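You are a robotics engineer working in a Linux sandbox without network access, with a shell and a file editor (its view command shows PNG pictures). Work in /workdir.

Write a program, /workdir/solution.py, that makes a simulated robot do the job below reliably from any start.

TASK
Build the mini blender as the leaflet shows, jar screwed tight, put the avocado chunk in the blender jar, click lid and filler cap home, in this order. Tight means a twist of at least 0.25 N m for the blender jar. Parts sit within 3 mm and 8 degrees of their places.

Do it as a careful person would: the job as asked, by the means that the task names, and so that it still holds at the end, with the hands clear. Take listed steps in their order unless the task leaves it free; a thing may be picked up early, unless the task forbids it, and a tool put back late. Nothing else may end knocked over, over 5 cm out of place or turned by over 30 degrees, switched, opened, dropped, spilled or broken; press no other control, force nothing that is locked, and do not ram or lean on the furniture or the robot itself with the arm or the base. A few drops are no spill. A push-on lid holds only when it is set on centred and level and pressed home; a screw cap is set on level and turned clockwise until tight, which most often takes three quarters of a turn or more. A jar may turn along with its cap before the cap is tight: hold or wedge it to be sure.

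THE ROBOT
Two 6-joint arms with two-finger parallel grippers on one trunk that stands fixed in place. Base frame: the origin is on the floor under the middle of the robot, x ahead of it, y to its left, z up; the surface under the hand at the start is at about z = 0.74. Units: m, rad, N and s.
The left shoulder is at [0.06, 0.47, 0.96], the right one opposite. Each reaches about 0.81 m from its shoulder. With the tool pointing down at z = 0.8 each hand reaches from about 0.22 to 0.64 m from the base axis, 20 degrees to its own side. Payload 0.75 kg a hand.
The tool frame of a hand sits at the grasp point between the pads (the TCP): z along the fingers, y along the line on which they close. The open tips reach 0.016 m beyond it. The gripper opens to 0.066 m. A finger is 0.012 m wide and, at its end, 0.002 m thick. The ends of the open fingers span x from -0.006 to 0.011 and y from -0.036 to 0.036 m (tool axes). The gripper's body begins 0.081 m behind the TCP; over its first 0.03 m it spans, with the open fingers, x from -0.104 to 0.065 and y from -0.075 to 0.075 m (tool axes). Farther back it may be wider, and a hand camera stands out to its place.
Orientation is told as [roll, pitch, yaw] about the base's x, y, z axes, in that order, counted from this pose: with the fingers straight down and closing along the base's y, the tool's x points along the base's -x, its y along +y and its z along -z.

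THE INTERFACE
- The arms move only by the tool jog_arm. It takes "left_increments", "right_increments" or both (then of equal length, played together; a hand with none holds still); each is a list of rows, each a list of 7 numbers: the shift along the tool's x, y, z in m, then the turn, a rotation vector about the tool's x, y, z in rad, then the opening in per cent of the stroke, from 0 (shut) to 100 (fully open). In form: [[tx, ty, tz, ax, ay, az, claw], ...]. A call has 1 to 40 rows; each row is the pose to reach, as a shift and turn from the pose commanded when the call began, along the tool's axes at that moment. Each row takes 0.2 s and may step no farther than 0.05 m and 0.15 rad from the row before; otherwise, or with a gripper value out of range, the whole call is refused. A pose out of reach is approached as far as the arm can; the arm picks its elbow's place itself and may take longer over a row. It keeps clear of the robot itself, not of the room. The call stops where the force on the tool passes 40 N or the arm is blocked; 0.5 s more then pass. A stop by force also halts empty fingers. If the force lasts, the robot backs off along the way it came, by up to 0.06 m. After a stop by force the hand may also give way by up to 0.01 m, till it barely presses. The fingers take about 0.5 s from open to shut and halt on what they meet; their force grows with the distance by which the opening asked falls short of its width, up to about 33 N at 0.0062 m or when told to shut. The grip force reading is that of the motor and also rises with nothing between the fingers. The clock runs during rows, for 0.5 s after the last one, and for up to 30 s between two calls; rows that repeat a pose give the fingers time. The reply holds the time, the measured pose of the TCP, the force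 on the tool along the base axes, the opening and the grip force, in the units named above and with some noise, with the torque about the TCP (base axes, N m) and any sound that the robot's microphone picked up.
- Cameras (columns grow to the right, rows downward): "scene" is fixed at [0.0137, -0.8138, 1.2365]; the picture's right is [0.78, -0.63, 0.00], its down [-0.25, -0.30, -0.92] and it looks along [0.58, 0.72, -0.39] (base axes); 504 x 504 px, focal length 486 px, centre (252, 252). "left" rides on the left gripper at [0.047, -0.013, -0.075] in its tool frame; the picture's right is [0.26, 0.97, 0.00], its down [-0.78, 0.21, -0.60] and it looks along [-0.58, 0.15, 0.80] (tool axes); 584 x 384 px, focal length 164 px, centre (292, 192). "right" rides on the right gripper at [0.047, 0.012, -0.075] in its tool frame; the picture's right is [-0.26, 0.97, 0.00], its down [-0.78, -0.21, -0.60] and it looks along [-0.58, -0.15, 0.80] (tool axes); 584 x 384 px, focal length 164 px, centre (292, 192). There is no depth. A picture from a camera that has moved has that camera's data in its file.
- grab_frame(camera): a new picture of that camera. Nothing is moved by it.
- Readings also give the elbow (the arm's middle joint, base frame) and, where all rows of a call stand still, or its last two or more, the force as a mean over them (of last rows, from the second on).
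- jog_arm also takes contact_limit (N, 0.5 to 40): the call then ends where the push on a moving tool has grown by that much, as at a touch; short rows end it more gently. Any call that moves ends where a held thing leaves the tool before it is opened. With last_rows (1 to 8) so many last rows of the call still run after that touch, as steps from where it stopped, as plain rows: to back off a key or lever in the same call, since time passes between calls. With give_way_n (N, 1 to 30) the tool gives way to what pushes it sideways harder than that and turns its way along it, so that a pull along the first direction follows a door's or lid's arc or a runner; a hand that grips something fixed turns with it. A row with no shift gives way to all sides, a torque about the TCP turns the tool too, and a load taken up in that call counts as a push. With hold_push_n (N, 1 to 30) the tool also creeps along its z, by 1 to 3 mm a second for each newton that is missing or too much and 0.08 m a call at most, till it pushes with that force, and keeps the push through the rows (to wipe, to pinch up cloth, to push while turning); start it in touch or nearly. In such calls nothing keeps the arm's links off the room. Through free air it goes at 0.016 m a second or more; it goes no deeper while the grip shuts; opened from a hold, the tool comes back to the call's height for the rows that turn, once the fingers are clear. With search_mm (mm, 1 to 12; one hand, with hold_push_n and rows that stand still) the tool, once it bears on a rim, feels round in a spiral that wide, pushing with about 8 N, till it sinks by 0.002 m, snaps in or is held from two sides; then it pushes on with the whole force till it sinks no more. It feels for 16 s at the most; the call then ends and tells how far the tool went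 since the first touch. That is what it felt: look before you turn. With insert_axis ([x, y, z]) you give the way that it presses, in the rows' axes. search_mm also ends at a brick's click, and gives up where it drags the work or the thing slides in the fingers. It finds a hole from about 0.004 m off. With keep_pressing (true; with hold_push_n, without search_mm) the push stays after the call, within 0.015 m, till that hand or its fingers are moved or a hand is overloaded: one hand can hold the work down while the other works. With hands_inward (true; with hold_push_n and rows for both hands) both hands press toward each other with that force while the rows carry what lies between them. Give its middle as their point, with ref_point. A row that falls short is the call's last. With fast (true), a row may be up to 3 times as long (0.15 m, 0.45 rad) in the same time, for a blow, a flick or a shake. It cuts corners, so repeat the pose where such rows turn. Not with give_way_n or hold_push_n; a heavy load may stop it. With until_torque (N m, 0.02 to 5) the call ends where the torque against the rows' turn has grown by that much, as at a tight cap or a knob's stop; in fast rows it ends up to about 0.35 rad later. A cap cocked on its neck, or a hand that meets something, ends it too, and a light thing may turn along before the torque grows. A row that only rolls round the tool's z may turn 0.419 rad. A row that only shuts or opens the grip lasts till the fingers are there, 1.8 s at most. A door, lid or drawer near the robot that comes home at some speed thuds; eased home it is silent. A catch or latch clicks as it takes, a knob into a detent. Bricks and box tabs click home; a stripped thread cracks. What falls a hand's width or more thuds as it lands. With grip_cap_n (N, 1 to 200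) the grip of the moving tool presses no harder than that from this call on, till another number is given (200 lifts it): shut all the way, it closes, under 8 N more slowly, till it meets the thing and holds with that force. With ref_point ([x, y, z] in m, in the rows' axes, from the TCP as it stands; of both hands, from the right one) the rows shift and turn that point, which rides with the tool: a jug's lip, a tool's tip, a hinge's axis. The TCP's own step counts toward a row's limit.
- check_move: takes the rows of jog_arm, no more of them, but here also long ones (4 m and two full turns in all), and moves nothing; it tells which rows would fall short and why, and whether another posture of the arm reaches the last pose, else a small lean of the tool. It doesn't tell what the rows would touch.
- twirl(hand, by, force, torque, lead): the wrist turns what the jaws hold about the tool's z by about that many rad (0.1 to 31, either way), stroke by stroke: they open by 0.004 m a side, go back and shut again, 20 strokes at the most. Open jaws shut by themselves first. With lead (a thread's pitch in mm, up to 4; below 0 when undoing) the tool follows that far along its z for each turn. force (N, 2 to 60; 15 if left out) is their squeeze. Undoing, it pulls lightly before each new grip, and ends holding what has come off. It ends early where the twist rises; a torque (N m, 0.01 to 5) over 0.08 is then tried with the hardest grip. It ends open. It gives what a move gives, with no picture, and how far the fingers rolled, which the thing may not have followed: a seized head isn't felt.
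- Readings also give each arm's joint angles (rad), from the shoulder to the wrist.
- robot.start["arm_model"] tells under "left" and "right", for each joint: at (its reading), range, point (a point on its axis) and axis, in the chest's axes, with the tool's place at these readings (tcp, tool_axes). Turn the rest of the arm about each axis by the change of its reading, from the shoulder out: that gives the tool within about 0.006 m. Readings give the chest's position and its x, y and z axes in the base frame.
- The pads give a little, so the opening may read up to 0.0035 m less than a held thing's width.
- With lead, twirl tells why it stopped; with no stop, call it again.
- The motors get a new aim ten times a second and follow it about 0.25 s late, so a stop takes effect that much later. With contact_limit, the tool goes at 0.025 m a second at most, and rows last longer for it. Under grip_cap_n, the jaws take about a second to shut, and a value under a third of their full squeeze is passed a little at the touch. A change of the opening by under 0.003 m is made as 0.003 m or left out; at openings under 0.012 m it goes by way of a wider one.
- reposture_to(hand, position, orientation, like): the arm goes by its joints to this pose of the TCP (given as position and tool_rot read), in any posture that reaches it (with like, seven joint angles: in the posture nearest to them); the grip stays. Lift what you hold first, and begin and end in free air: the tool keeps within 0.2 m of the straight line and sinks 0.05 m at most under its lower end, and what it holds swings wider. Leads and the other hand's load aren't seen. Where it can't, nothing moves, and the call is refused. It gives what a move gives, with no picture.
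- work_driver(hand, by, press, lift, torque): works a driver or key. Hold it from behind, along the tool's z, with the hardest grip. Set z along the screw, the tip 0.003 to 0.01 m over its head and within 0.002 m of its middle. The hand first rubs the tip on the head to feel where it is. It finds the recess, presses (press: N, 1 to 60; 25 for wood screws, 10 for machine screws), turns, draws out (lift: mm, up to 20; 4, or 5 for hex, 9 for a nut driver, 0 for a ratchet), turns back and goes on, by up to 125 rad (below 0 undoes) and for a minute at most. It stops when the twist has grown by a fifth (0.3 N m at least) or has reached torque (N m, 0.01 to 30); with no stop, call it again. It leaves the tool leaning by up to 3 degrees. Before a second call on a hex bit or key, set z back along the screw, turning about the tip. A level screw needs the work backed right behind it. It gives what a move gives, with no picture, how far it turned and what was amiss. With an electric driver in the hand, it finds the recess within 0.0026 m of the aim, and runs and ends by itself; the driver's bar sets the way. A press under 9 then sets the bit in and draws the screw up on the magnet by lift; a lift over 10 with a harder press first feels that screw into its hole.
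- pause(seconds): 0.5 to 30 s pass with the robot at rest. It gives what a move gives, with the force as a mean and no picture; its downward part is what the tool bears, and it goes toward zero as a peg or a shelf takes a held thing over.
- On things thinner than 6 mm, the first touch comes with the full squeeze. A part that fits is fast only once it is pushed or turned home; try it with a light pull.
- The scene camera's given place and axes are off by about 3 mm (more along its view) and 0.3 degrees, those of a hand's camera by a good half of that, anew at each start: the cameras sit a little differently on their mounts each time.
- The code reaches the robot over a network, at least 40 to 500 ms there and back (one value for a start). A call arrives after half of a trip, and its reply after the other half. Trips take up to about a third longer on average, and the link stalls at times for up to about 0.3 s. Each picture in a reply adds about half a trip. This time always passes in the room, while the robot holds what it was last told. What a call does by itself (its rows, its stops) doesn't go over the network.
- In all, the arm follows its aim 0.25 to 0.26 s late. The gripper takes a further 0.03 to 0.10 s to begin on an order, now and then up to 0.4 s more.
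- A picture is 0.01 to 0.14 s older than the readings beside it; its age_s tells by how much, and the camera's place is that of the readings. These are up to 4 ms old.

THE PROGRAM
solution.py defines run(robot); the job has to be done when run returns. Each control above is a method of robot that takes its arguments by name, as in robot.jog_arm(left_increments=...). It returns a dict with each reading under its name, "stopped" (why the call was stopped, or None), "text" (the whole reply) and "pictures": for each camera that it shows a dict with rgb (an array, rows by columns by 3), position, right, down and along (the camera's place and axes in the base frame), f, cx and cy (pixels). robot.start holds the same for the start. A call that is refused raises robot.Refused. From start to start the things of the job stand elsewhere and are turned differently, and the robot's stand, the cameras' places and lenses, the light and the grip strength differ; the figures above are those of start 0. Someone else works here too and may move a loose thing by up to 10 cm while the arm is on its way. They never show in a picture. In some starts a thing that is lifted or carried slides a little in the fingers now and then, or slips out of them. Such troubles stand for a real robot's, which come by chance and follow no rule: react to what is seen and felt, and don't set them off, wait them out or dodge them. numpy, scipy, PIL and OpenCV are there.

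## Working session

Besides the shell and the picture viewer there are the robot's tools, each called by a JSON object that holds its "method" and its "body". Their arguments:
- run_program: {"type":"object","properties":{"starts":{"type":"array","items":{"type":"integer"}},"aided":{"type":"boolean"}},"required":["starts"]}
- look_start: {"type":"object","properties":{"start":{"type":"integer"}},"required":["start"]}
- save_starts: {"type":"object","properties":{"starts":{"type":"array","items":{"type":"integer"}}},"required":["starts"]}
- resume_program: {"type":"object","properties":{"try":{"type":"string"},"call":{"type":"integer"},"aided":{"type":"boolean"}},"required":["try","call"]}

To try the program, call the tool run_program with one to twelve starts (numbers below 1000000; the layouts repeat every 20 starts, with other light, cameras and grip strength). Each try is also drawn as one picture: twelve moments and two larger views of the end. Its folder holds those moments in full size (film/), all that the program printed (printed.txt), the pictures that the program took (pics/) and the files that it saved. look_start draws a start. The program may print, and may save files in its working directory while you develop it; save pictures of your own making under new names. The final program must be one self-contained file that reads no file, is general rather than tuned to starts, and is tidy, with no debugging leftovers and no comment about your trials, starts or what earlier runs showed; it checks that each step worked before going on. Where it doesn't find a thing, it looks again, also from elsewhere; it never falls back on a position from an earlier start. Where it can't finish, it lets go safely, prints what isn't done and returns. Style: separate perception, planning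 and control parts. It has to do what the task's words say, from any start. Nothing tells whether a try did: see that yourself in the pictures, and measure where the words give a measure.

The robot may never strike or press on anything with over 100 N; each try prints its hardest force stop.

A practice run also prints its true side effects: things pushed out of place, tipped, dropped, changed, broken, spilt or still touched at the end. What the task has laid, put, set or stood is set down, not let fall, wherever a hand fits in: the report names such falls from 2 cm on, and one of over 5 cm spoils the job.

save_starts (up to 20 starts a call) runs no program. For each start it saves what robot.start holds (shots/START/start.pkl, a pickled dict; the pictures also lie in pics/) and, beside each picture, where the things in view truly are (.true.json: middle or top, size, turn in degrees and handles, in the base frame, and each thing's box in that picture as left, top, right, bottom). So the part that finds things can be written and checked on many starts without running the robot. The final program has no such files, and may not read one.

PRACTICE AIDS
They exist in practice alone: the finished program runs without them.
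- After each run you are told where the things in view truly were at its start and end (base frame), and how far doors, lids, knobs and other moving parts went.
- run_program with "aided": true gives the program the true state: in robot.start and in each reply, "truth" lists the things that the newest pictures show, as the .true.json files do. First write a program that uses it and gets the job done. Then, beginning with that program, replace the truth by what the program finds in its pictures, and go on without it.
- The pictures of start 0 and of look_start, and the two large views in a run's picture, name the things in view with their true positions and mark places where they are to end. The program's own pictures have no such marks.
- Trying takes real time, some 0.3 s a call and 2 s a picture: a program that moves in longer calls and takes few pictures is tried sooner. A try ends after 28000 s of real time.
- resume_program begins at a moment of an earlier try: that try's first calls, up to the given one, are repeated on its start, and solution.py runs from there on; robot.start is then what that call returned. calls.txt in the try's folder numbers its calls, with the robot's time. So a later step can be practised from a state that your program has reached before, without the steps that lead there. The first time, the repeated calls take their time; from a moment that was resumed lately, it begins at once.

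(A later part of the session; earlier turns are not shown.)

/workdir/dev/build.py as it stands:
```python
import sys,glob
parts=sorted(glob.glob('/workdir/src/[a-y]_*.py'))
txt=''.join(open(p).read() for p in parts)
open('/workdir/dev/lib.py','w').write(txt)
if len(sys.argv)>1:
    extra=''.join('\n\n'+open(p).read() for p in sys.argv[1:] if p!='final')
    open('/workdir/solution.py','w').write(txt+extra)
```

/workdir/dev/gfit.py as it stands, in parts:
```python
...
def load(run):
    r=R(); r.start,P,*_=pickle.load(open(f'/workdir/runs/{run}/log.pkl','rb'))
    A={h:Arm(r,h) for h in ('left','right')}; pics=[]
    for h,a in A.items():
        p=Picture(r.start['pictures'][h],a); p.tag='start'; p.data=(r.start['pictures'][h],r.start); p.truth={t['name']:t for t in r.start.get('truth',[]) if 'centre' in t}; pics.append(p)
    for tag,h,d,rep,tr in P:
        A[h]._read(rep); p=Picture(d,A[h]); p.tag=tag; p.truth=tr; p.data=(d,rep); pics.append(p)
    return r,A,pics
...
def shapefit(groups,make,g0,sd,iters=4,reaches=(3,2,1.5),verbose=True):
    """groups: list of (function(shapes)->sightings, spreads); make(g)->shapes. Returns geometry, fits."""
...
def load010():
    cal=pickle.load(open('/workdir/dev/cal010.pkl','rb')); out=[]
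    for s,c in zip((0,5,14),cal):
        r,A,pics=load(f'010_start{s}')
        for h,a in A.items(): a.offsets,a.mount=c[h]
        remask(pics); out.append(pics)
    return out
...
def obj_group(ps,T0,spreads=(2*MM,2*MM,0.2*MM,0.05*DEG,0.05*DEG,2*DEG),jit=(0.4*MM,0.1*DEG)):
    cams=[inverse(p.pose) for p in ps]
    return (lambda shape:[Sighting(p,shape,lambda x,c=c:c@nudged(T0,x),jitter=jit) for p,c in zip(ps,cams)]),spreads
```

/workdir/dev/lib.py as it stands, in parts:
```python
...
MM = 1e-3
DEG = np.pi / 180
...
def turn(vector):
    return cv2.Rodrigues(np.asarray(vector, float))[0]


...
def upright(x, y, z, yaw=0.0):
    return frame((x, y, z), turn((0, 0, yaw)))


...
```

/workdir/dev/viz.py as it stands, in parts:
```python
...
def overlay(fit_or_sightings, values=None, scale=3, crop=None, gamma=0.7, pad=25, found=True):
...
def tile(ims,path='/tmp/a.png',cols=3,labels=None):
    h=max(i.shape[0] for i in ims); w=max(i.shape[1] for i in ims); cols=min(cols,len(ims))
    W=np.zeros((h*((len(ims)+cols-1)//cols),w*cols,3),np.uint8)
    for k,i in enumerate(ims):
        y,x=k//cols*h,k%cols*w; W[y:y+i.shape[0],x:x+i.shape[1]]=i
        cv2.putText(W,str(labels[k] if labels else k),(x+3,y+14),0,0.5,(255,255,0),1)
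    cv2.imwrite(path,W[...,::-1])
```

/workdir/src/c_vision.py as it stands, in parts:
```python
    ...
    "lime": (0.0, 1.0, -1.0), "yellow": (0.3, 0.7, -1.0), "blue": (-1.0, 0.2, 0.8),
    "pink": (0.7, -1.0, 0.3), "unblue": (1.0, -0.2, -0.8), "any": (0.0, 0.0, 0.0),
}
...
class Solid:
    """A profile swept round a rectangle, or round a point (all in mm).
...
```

View /tmp/a.png

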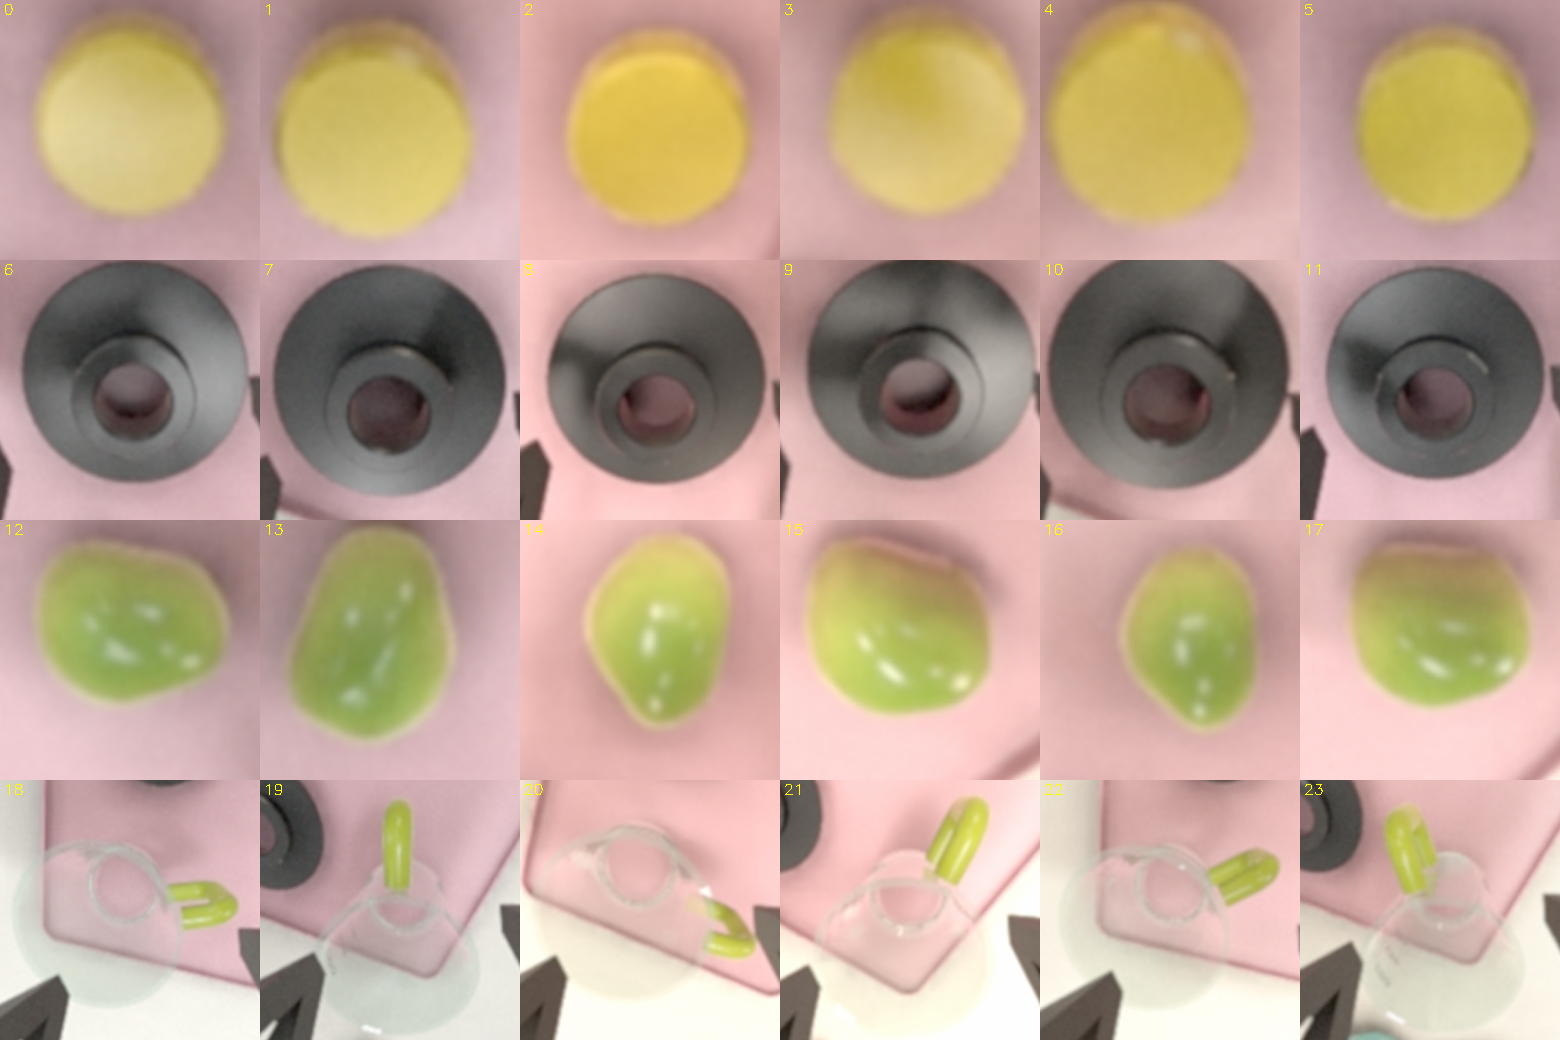

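```bash
cd /workdir; python3 - <<'E'
import re
s=open('src/c_vision.py').read()
s=s.replace('''"pink": (0.7, -1.0, 0.3), "unblue": (1.0, -0.2, -0.8), "any": (0.0, 0.0, 0.0),''','''"pink": (0.7, -1.0, 0.3), "unblue": (1.0, -0.2, -0.8), "unlime": (0.0, -1.0, 1.0), "any": (0.0, 0.0, 0.0),''')
open('src/c_vision.py','w').write(s)
E
python3 dev/build.py
cat > /tmp/g2.py <<'E'
import sys; sys.path.insert(0,'/workdir/dev')
from gfit import *
D=load010()
def groups(name,z=None,dyaw=90,sp=(3*MM,3*MM,0.2*MM,0.05*DEG,0.05*DEG,3*DEG)):
    G=[]
    for pics in D:
        ps=[p for p in pics if p.tag==name and name in p.truth]
        if not ps: continue
        t=ps[-1].truth[name]; ps=[p for p in ps if np.allclose(p.truth[name]['centre'],t['centre'],atol=0.0011)]
        print(t)
        G.append(obj_group(ps,upright(*t['centre'][:2],z or t['foot_top_z'][0],(t['yaw']+dyaw)*DEG),spreads=sp))
    return G
M={}
M['drive coupling']=(lambda g:[Solid([(g[2],0,None),(g[0],0,'dark'),(g[0],g[1],'dark'),(8,g[1],'light'),(g[2],g[1],None)])],[14,10,3],[1,2,1])
def collar(g):
    ro,h,ri,zl,rh,lx,lw,lh=g
    return [Solid([(rh,zl-2,None),(ri,zl-2,None),(ri,0,None),(ro,0,None),(ro,h,'dark'),(ri,h,None),(ri,zl,'dark'),(rh,zl,None)],spacing=2)]+[Solid([(0,0,None),(.5,0,'dark'),(.5,lh,'dark'),(0,lh,None)],half=(lw-.5,(lx-28)/2-.5),at=(0,s*(lx+28)/2,0)) for s in(1,-1)]
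M['jar collar']=(collar,[29.5,35,26.5,18,17,37,4,5],[1,1,.01,5,2,2,2,2])
M['sealing ring']=(lambda g:[Solid([(g[2],0,None),(g[0],0,'red'),(g[0],g[1],'red'),(g[2],g[1],'red')],spacing=2)],[25,5,20],[1,1,1])
def plate(g):
    r,h,rh,zh,rp,zp=g
    return [Solid([(0,0,None),(r,0,'unblue'),(r,h,'unblue'),(rh,h,'any'),(rh,zh,'any'),(rp,zh,'any'),(rp,zp,'any'),(0,zp,None)],spacing=1.5)]
M['spindle plate']=(plate,[25,2.5,7,16,2.5,26],[1,2,2,3,1,1])
def beater(g):
    r,h,ra,w,z0,z1=g
    return [Solid([(0,0,None),(r,0,None),(r,h,'light'),(0,h,None)],spacing=1)]+[Solid([(0,z0,None),(.3,z0,None),(.3,z1,'light'),(0,z1,None)],half=((ra-5)/2-.3,w-.3),at=turn((0,0,k*np.pi/2))@((ra+5)/2,0,0),yaw=k*np.pi/2,spacing=1) for k in range(4)]
M['blunt beater']=(beater,[6.5,16,17.5,2,1,4],[1,1,1,1,.01,3])
def knob(g):
    r,h,x0,x1,w=g
    return [Solid([(0,0,None),(r,0,None),(r,h,'any'),(0,h,None)]),Solid([(0,h,None),(.2,h,None),(.2,h+.3,'red'),(0,h+.3,None)],half=(w-.2,(x1-x0)/2-.2),at=(0,(x0+x1)/2,0),spacing=.8,opaque=False)]
M['speed knob']=(knob,[15,15.7,0,15,1.5],[1,1,2,1,1])
M['filler cap']=(lambda g:[Solid([(0,0,None),(g[2],0,'yellow'),(g[2],g[3],None),(g[0],g[3],'yellow'),(g[0],g[1],'yellow'),(0,g[1],None)])],[15,20,11,8],[1,1,2,3])
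def lid(g):
    r,z1,rb,h,rh=g
    return [Solid([(rh,6,None),(32,6,None),(32,0,None),(33,0,None),(33,z1-3,None),(r,z1-3,'dark'),(r,z1,'dark'),(rb,z1,None),(rb,h,'any'),(rh+3,h,'any'),(rh,h,None)],spacing=2)]
M['jar lid']=(lid,[38.5,11,19,23,11],[1,3,2,1,2])
ims=[]
for n in sys.argv[1:]:
    mk,g0,sd=M[n]; G=groups(n); g,fits=shapefit(G,mk,g0,sd,iters=4)
    for f in fits: print(f.values[:3]/MM,f.values[5]/DEG,f.support)
    ims+=[overlay(f,scale=320,pad=8)[k] for f,k in zip(fits,(0,1,2))]+[overlay(fits[0],scale=320,pad=8)[-1]]
tile(ims,cols=4)
E
python3 /tmp/g2.py 'drive coupling' 'jar collar' 'sealing ring' 'spindle plate' | cut -c1-170
```

```text
{'name': 'drive coupling', 'centre': [0.37, 0.137, 0.751], 'size': [0.028, 0.027, 0.014], 'yaw': -90.0, 'tilt': 0, 'foot_top_z': [0.744, 0.758]}
{'name': 'drive coupling', 'centre': [0.32, 0.237, 0.751], 'size': [0.028, 0.027, 0.014], 'yaw': -90.0, 'tilt': 0, 'foot_top_z': [0.744, 0.758]}
{'name': 'drive coupling', 'centre': [0.382, 0.333, 0.751], 'size': [0.028, 0.027, 0.014], 'yaw': -93.0, 'tilt': 0, 'foot_top_z': [0.744, 0.758]}
med 0.249 sup 0.98 [14.    9.95  3.41]
med 0.247 sup 0.96 [14.    9.94  3.43]
med 0.256 sup 0.96 [14.    9.94  3.43]
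med 0.256 sup 0.96 [14.    9.94  3.43]
sd [0.08 0.41 0.1 ]
[ 0.61 -0.46  0.06] 0.0013351655703748935 0.9783427552910786
[ 0.91 -0.27  0.04] 0.0001419022230414777 0.9736573322224986
[-4.8  0.2  0. ] -0.004345004600550332 0.9244993432137328Traceback (most recent call last):
  File "/tmp/g2.py", line 41, in <module>
    ims+=[overlay(f,scale=320,pad=8)[k] for f,k in zip(fits,(0,1,2))]+[overlay(fits[0],scale=320,pad=8)[-1]]
          ~~~~~~~~~~~~~~~~~~~~~~~~~~^^^
IndexError: list index out of range
```

View /tmp/a.png

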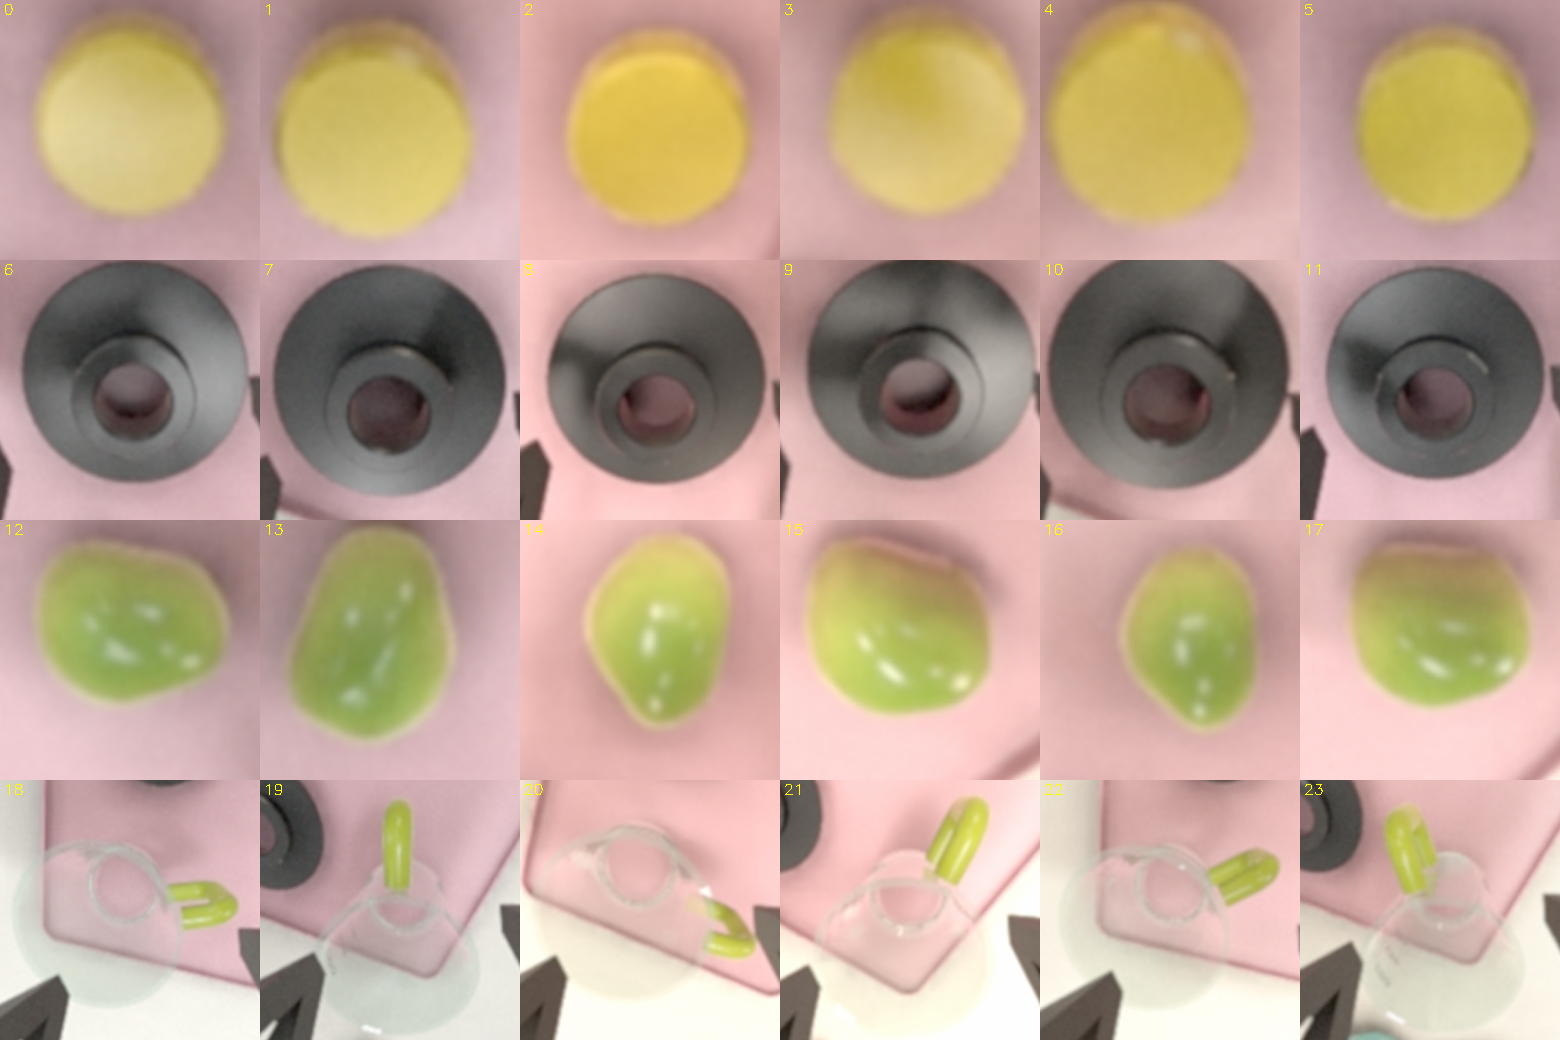

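```bash
cd /workdir; python3 - <<'E'
import json,glob,collections
S=collections.defaultdict(collections.Counter)
for s in range(20):
    for f in glob.glob(f'shots/{s}/pics/*scene*.true.json'):
        for t in json.load(open(f))['things']:
            if 'centre' in t and 'size' in t: S[t['name']][tuple(t['size'])]+=1
for k,v in S.items(): print(k,dict(v))
E
sed -i 's/overlay(f,scale=320,pad=8)\[k\] for/(overlay(f,scale=320,pad=8)*3)[k] for/; s/        print(t)//' /tmp/g2.py; python3 /tmp/g2.py 'drive coupling' 'jar collar' 'sealing ring' 'spindle plate' | cut -c1-170
```

```text
jar collar {(0.074, 0.059, 0.035): 20}
spindle plate {(0.05, 0.05, 0.026): 20}
sealing ring {(0.05, 0.05, 0.005): 20}
drive coupling {(0.028, 0.027, 0.014): 20}
speed knob {(0.03, 0.03, 0.016): 20}
blunt beater {(0.035, 0.035, 0.016): 20}
blender jar {(0.104, 0.072, 0.11): 20}
avocado chunk {(0.038, 0.03, 0.027): 20}
jar lid {(0.077, 0.077, 0.023): 20}
filler cap {(0.03, 0.03, 0.02): 20}
pink drying tray {(0.23, 0.27, 0.012): 20}
blue drying tray {(0.23, 0.27, 0.012): 20}
mini blender base {(0.12, 0.162, 0.084): 20}
med 0.249 sup 0.98 [14.    9.95  3.41]
med 0.247 sup 0.96 [14.    9.94  3.43]
med 0.256 sup 0.96 [14.    9.94  3.43]
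med 0.256 sup 0.96 [14.    9.94  3.43]
sd [0.08 0.41 0.1 ]
[ 0.61 -0.46  0.06] 0.0013351655703748935 0.9783427552910786
[ 0.91 -0.27  0.04] 0.0001419022230414777 0.9736573322224986
[-4.8  0.2  0. ] -0.004345004600550332 0.9244993432137328
med 0.605 sup 0.58 [29.6  33.48 26.5  18.61 17.21 36.83  3.89  7.56]
med 0.517 sup 0.55 [29.55 33.38 26.5  19.29 17.26 36.69  3.81  9.52]
med 0.437 sup 0.58 [29.51 33.39 26.5  19.41 17.24 36.66  3.79 10.12]
med 0.426 sup 0.59 [29.48 33.42 26.5  19.39 17.21 36.65  3.78 10.24]
sd [0.07 0.25 0.01 0.43 0.11 0.11 0.07 0.44]
[ 0.29 -0.86 -0.06] -0.5127355658963675 0.6549840333415191
[ 0.51 -0.36  0.01] -0.37527633418575773 0.6990797774671607
[-3.77  0.76 -0.06] 0.7450174985694648 0.4056246189283107
med 0.499 sup 0.86 [25.17  2.82 19.82]
med 0.577 sup 0.77 [25.19  2.61 19.81]
med 0.595 sup 0.75 [25.19  2.58 19.81]
med 0.600 sup 0.74 [25.19  2.58 19.81]
sd [0.05 0.16 0.04]
[ 0.63 -1.16  0.09] 1.5448917170201983 0.7625894566645662
[ 1.23 -0.42  0.27] -0.0016538708279736527 0.7284397094609829
[-4.39  1.22  0.21] 0.022145169556049154 0.7330923317762477
med 0.668 sup 0.45 [25.1   4.97  7.   15.6   2.39 25.77]
med 0.551 sup 0.62 [25.21  5.18  7.01 15.25  2.32 25.44]
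med 0.580 sup 0.63 [25.34  4.83  7.04 14.64  2.29 24.58]
med 0.629 sup 0.59 [25.36  4.83  7.05 14.27  2.24 24.38]
sd [0.08 0.36 0.08 0.4  0.07 0.38]
[ 1.48 -1.33  0.06] -0.0007484909105957165 0.6586055937667363
[ 1.21 -0.81  0.12] 0.0005614470785367228 0.5414563357402312
[-4.26  1.26  0.11] 0.014728736848582384 0.56651141168464
```

View /tmp/a.png

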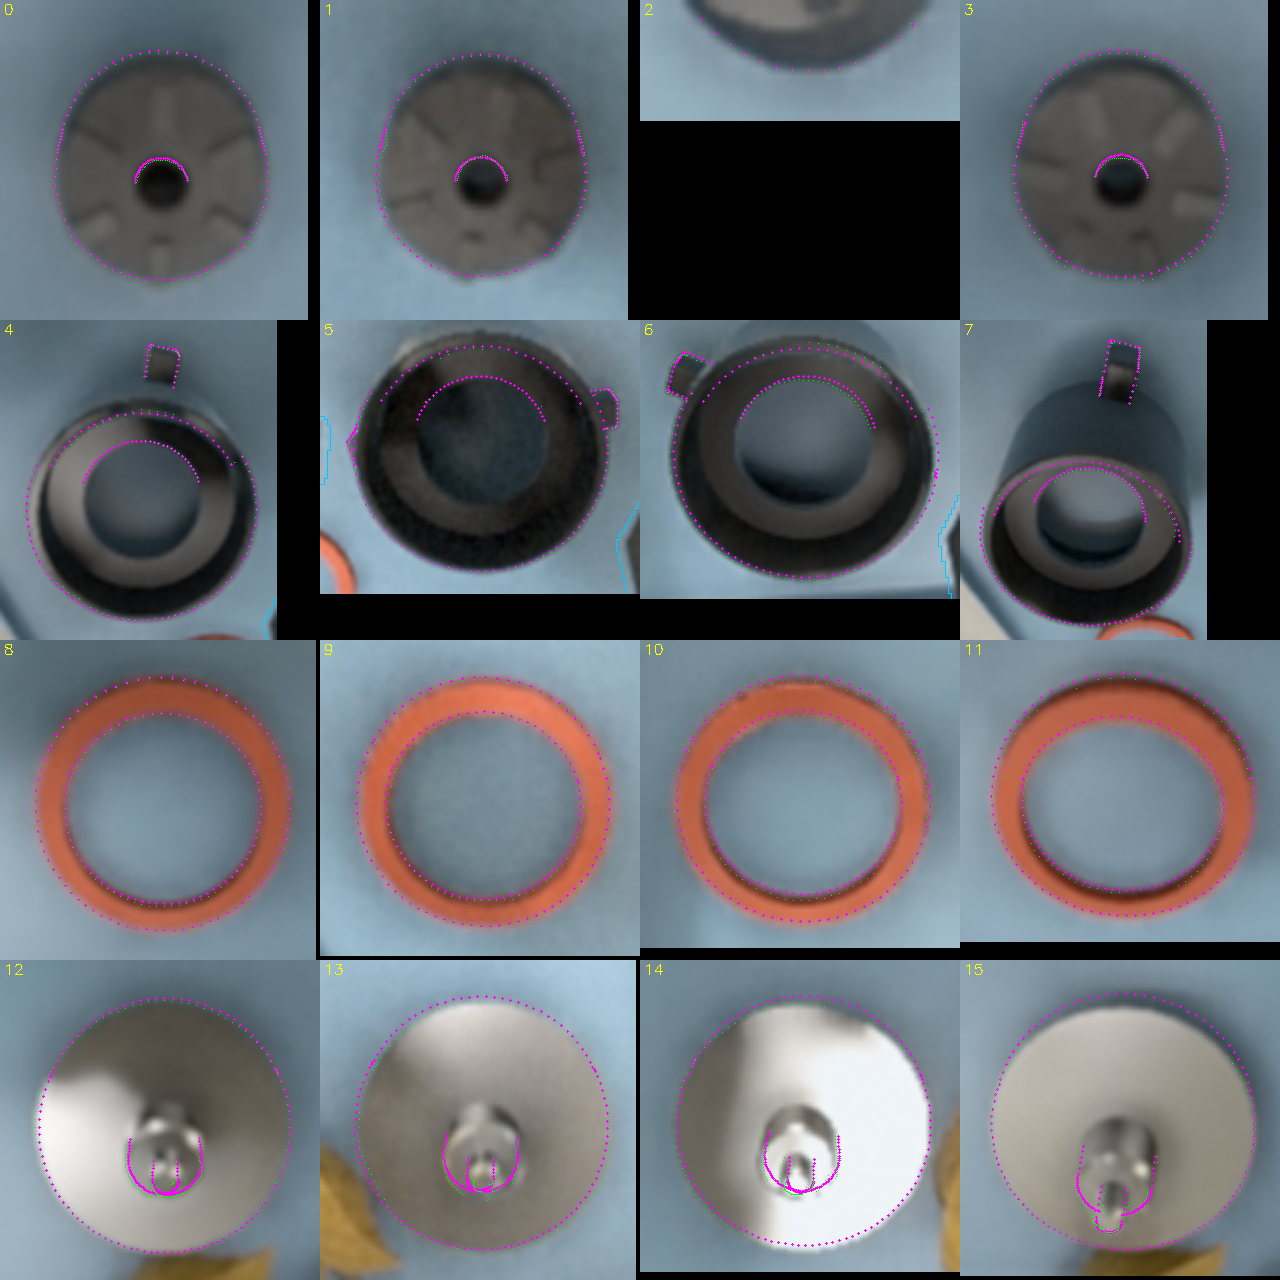

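```bash
cd /workdir; python3 - <<'E'
s=open('/tmp/g2.py').read()
s=s.replace("[29.5,35,26.5,18,17,37,4,5],[1,1,.01,5,2,2,2,2]","[29.5,35,26.5,19,17,37,4,10],[1,1,1,5,2,2,2,2]")
s=s.replace("(ri,zl,'dark'),(rh,zl,None)],spacing=2)","(ri,zl,'dark'),(rh,zl,None)],spacing=2,creases=(4,))")
s=s.replace("[(g[2],0,None),(g[0],0,'red'),(g[0],g[1],'red'),(g[2],g[1],'red')],spacing=2","[(g[2],0,None),(g[0],0,None),(g[0],g[1],'red'),(g[2],g[1],None)],spacing=2")
s=s.replace("(r,0,'unblue'),(r,h,'unblue'),(rh,h,'any'),(rh,zh,'any'),(rp,zh,'any'),(rp,zp,'any'),(0,zp,None)],spacing=1.5","(r,0,None),(r,h,'any'),(rh,h,None),(rh,zh,'any'),(rp,zh,None),(rp,zp,'any'),(0,zp,None)],spacing=1.5,creases=(2,3)")
s=s.replace("(r,h,'light'),(0,h,None)],spacing=1)","(r,h,'light'),(0,h,None)],spacing=1,creases=(2,))")
s=s.replace("(r,h,'any'),(0,h,None)]),","(r,h,'any'),(0,h,None)],creases=(2,)),")
s=s.replace("[(0,0,None),(g[2],0,'yellow'),(g[2],g[3],None),(g[0],g[3],'yellow'),(g[0],g[1],'yellow'),(0,g[1],None)])],[15,20,11,8],[1,1,2,3]","[(0,0,None),(g[0],0,None),(g[0],g[1],'yellow'),(0,g[1],None)],creases=(2,))],[15,20],[1,1]")
s=s.replace("(rh,h,None)],spacing=2)","(rh,h,None)],spacing=2,creases=(10,))")
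open('/tmp/g2.py','w').write(s)
E
python3 /tmp/g2.py 'jar collar' 'sealing ring' 'spindle plate' 'blunt beater' 'speed knob' 'filler cap' 'jar lid' | cut -c1-170 | awk '/^med/{l=$0;next} /^sd/{print l} {print}'; python3 -c "
import cv2; i=cv2.imread('/tmp/a.png'); cv2.imwrite('/tmp/a.png',i[960:])"
```

```text
med 0.352 sup 0.58 [29.32 33.63 25.99 19.59 17.16 36.51  3.76 10.67]
sd [0.06 0.23 0.08 0.41 0.11 0.12 0.07 0.47]
[ 0.27 -0.72 -0.02] -0.3806531898205824 0.6978396147324892
[ 0.46 -0.32  0.08] -0.35092107151389595 0.7486180325004065
[-3.01  0.71 -0.07] 1.454772632759903 0.3038475406672385
med 0.212 sup 1.00 [24.86  4.68 19.43]
sd [0.07 0.34 0.06]
[ 0.06 -0.97 -0.11] 2.2837716273736843 1.0
[ 0.63 -0.23  0.11] 0.00031771701899237063 1.0
[-4.9   1.41  0.03] -0.0014216525827108696 0.9966318968415455
med 0.409 sup 0.86 [25.3   6.35  7.34 16.24  2.21 26.04]
sd [0.07 0.34 0.06 0.38 0.17 0.46]
[ 0.89 -1.29 -0.11] 1.4377658979241523 0.904074970286324
[ 0.79 -0.85  0.13] 0.008567515217415087 0.8893359146727573
[-4.68  1.23  0.01] -0.021502958963518972 0.7783115853563815
med 0.446 sup 0.59 [ 6.71 13.92 16.62  1.76  1.    3.86]
sd [0.06 0.39 0.22 0.15 0.01 0.63]
[ 0.74 -1.06 -0.05] -0.45347410199910876 0.6198038460652275
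[ 0.38 -0.73 -0.01] -0.04050856453779877 0.6323245390784485
[-4.45  0.64 -0.02] -0.4489975256493228 0.5287578920564757
med 0.510 sup 0.63 [14.15 15.34  0.47 14.32  1.94]
sd [0.06 0.39 0.37 0.21 0.1 ]
[ 1.44 -1.88 -0.06] 0.06668404556245866 0.6277802245192002
[ 0.17 -0.72 -0.08] 0.8046778816882525 0.6280890527868215
[-3.95  1.25 -0.06] 0.026117113361951015 0.6261185065357412
med 0.307 sup 0.91 [14.91 17.88]
sd [0.05 0.38]
[-2.69 -1.66 -0.07] -0.0005962221121441046 0.8871321090373514
[-1.05 -1.66  0.01] -0.0002527077200366488 0.9255461474788844
[-4.47  0.29  0.01] 0.006599519382469987 0.9294208077599038
med 0.432 sup 0.79 [38.27  8.99 19.17 22.68 12.54]
sd [0.1  0.36 0.08 0.34 0.05]
[-2.48 -2.68  0.01] -0.016446858215001244 0.802347028375481
[-1.02 -1.5   0.15] -0.5683249534981547 0.7926490546697705
[-4.38 -0.16 -0.07] -2.08904882037614 0.766347370652266
```

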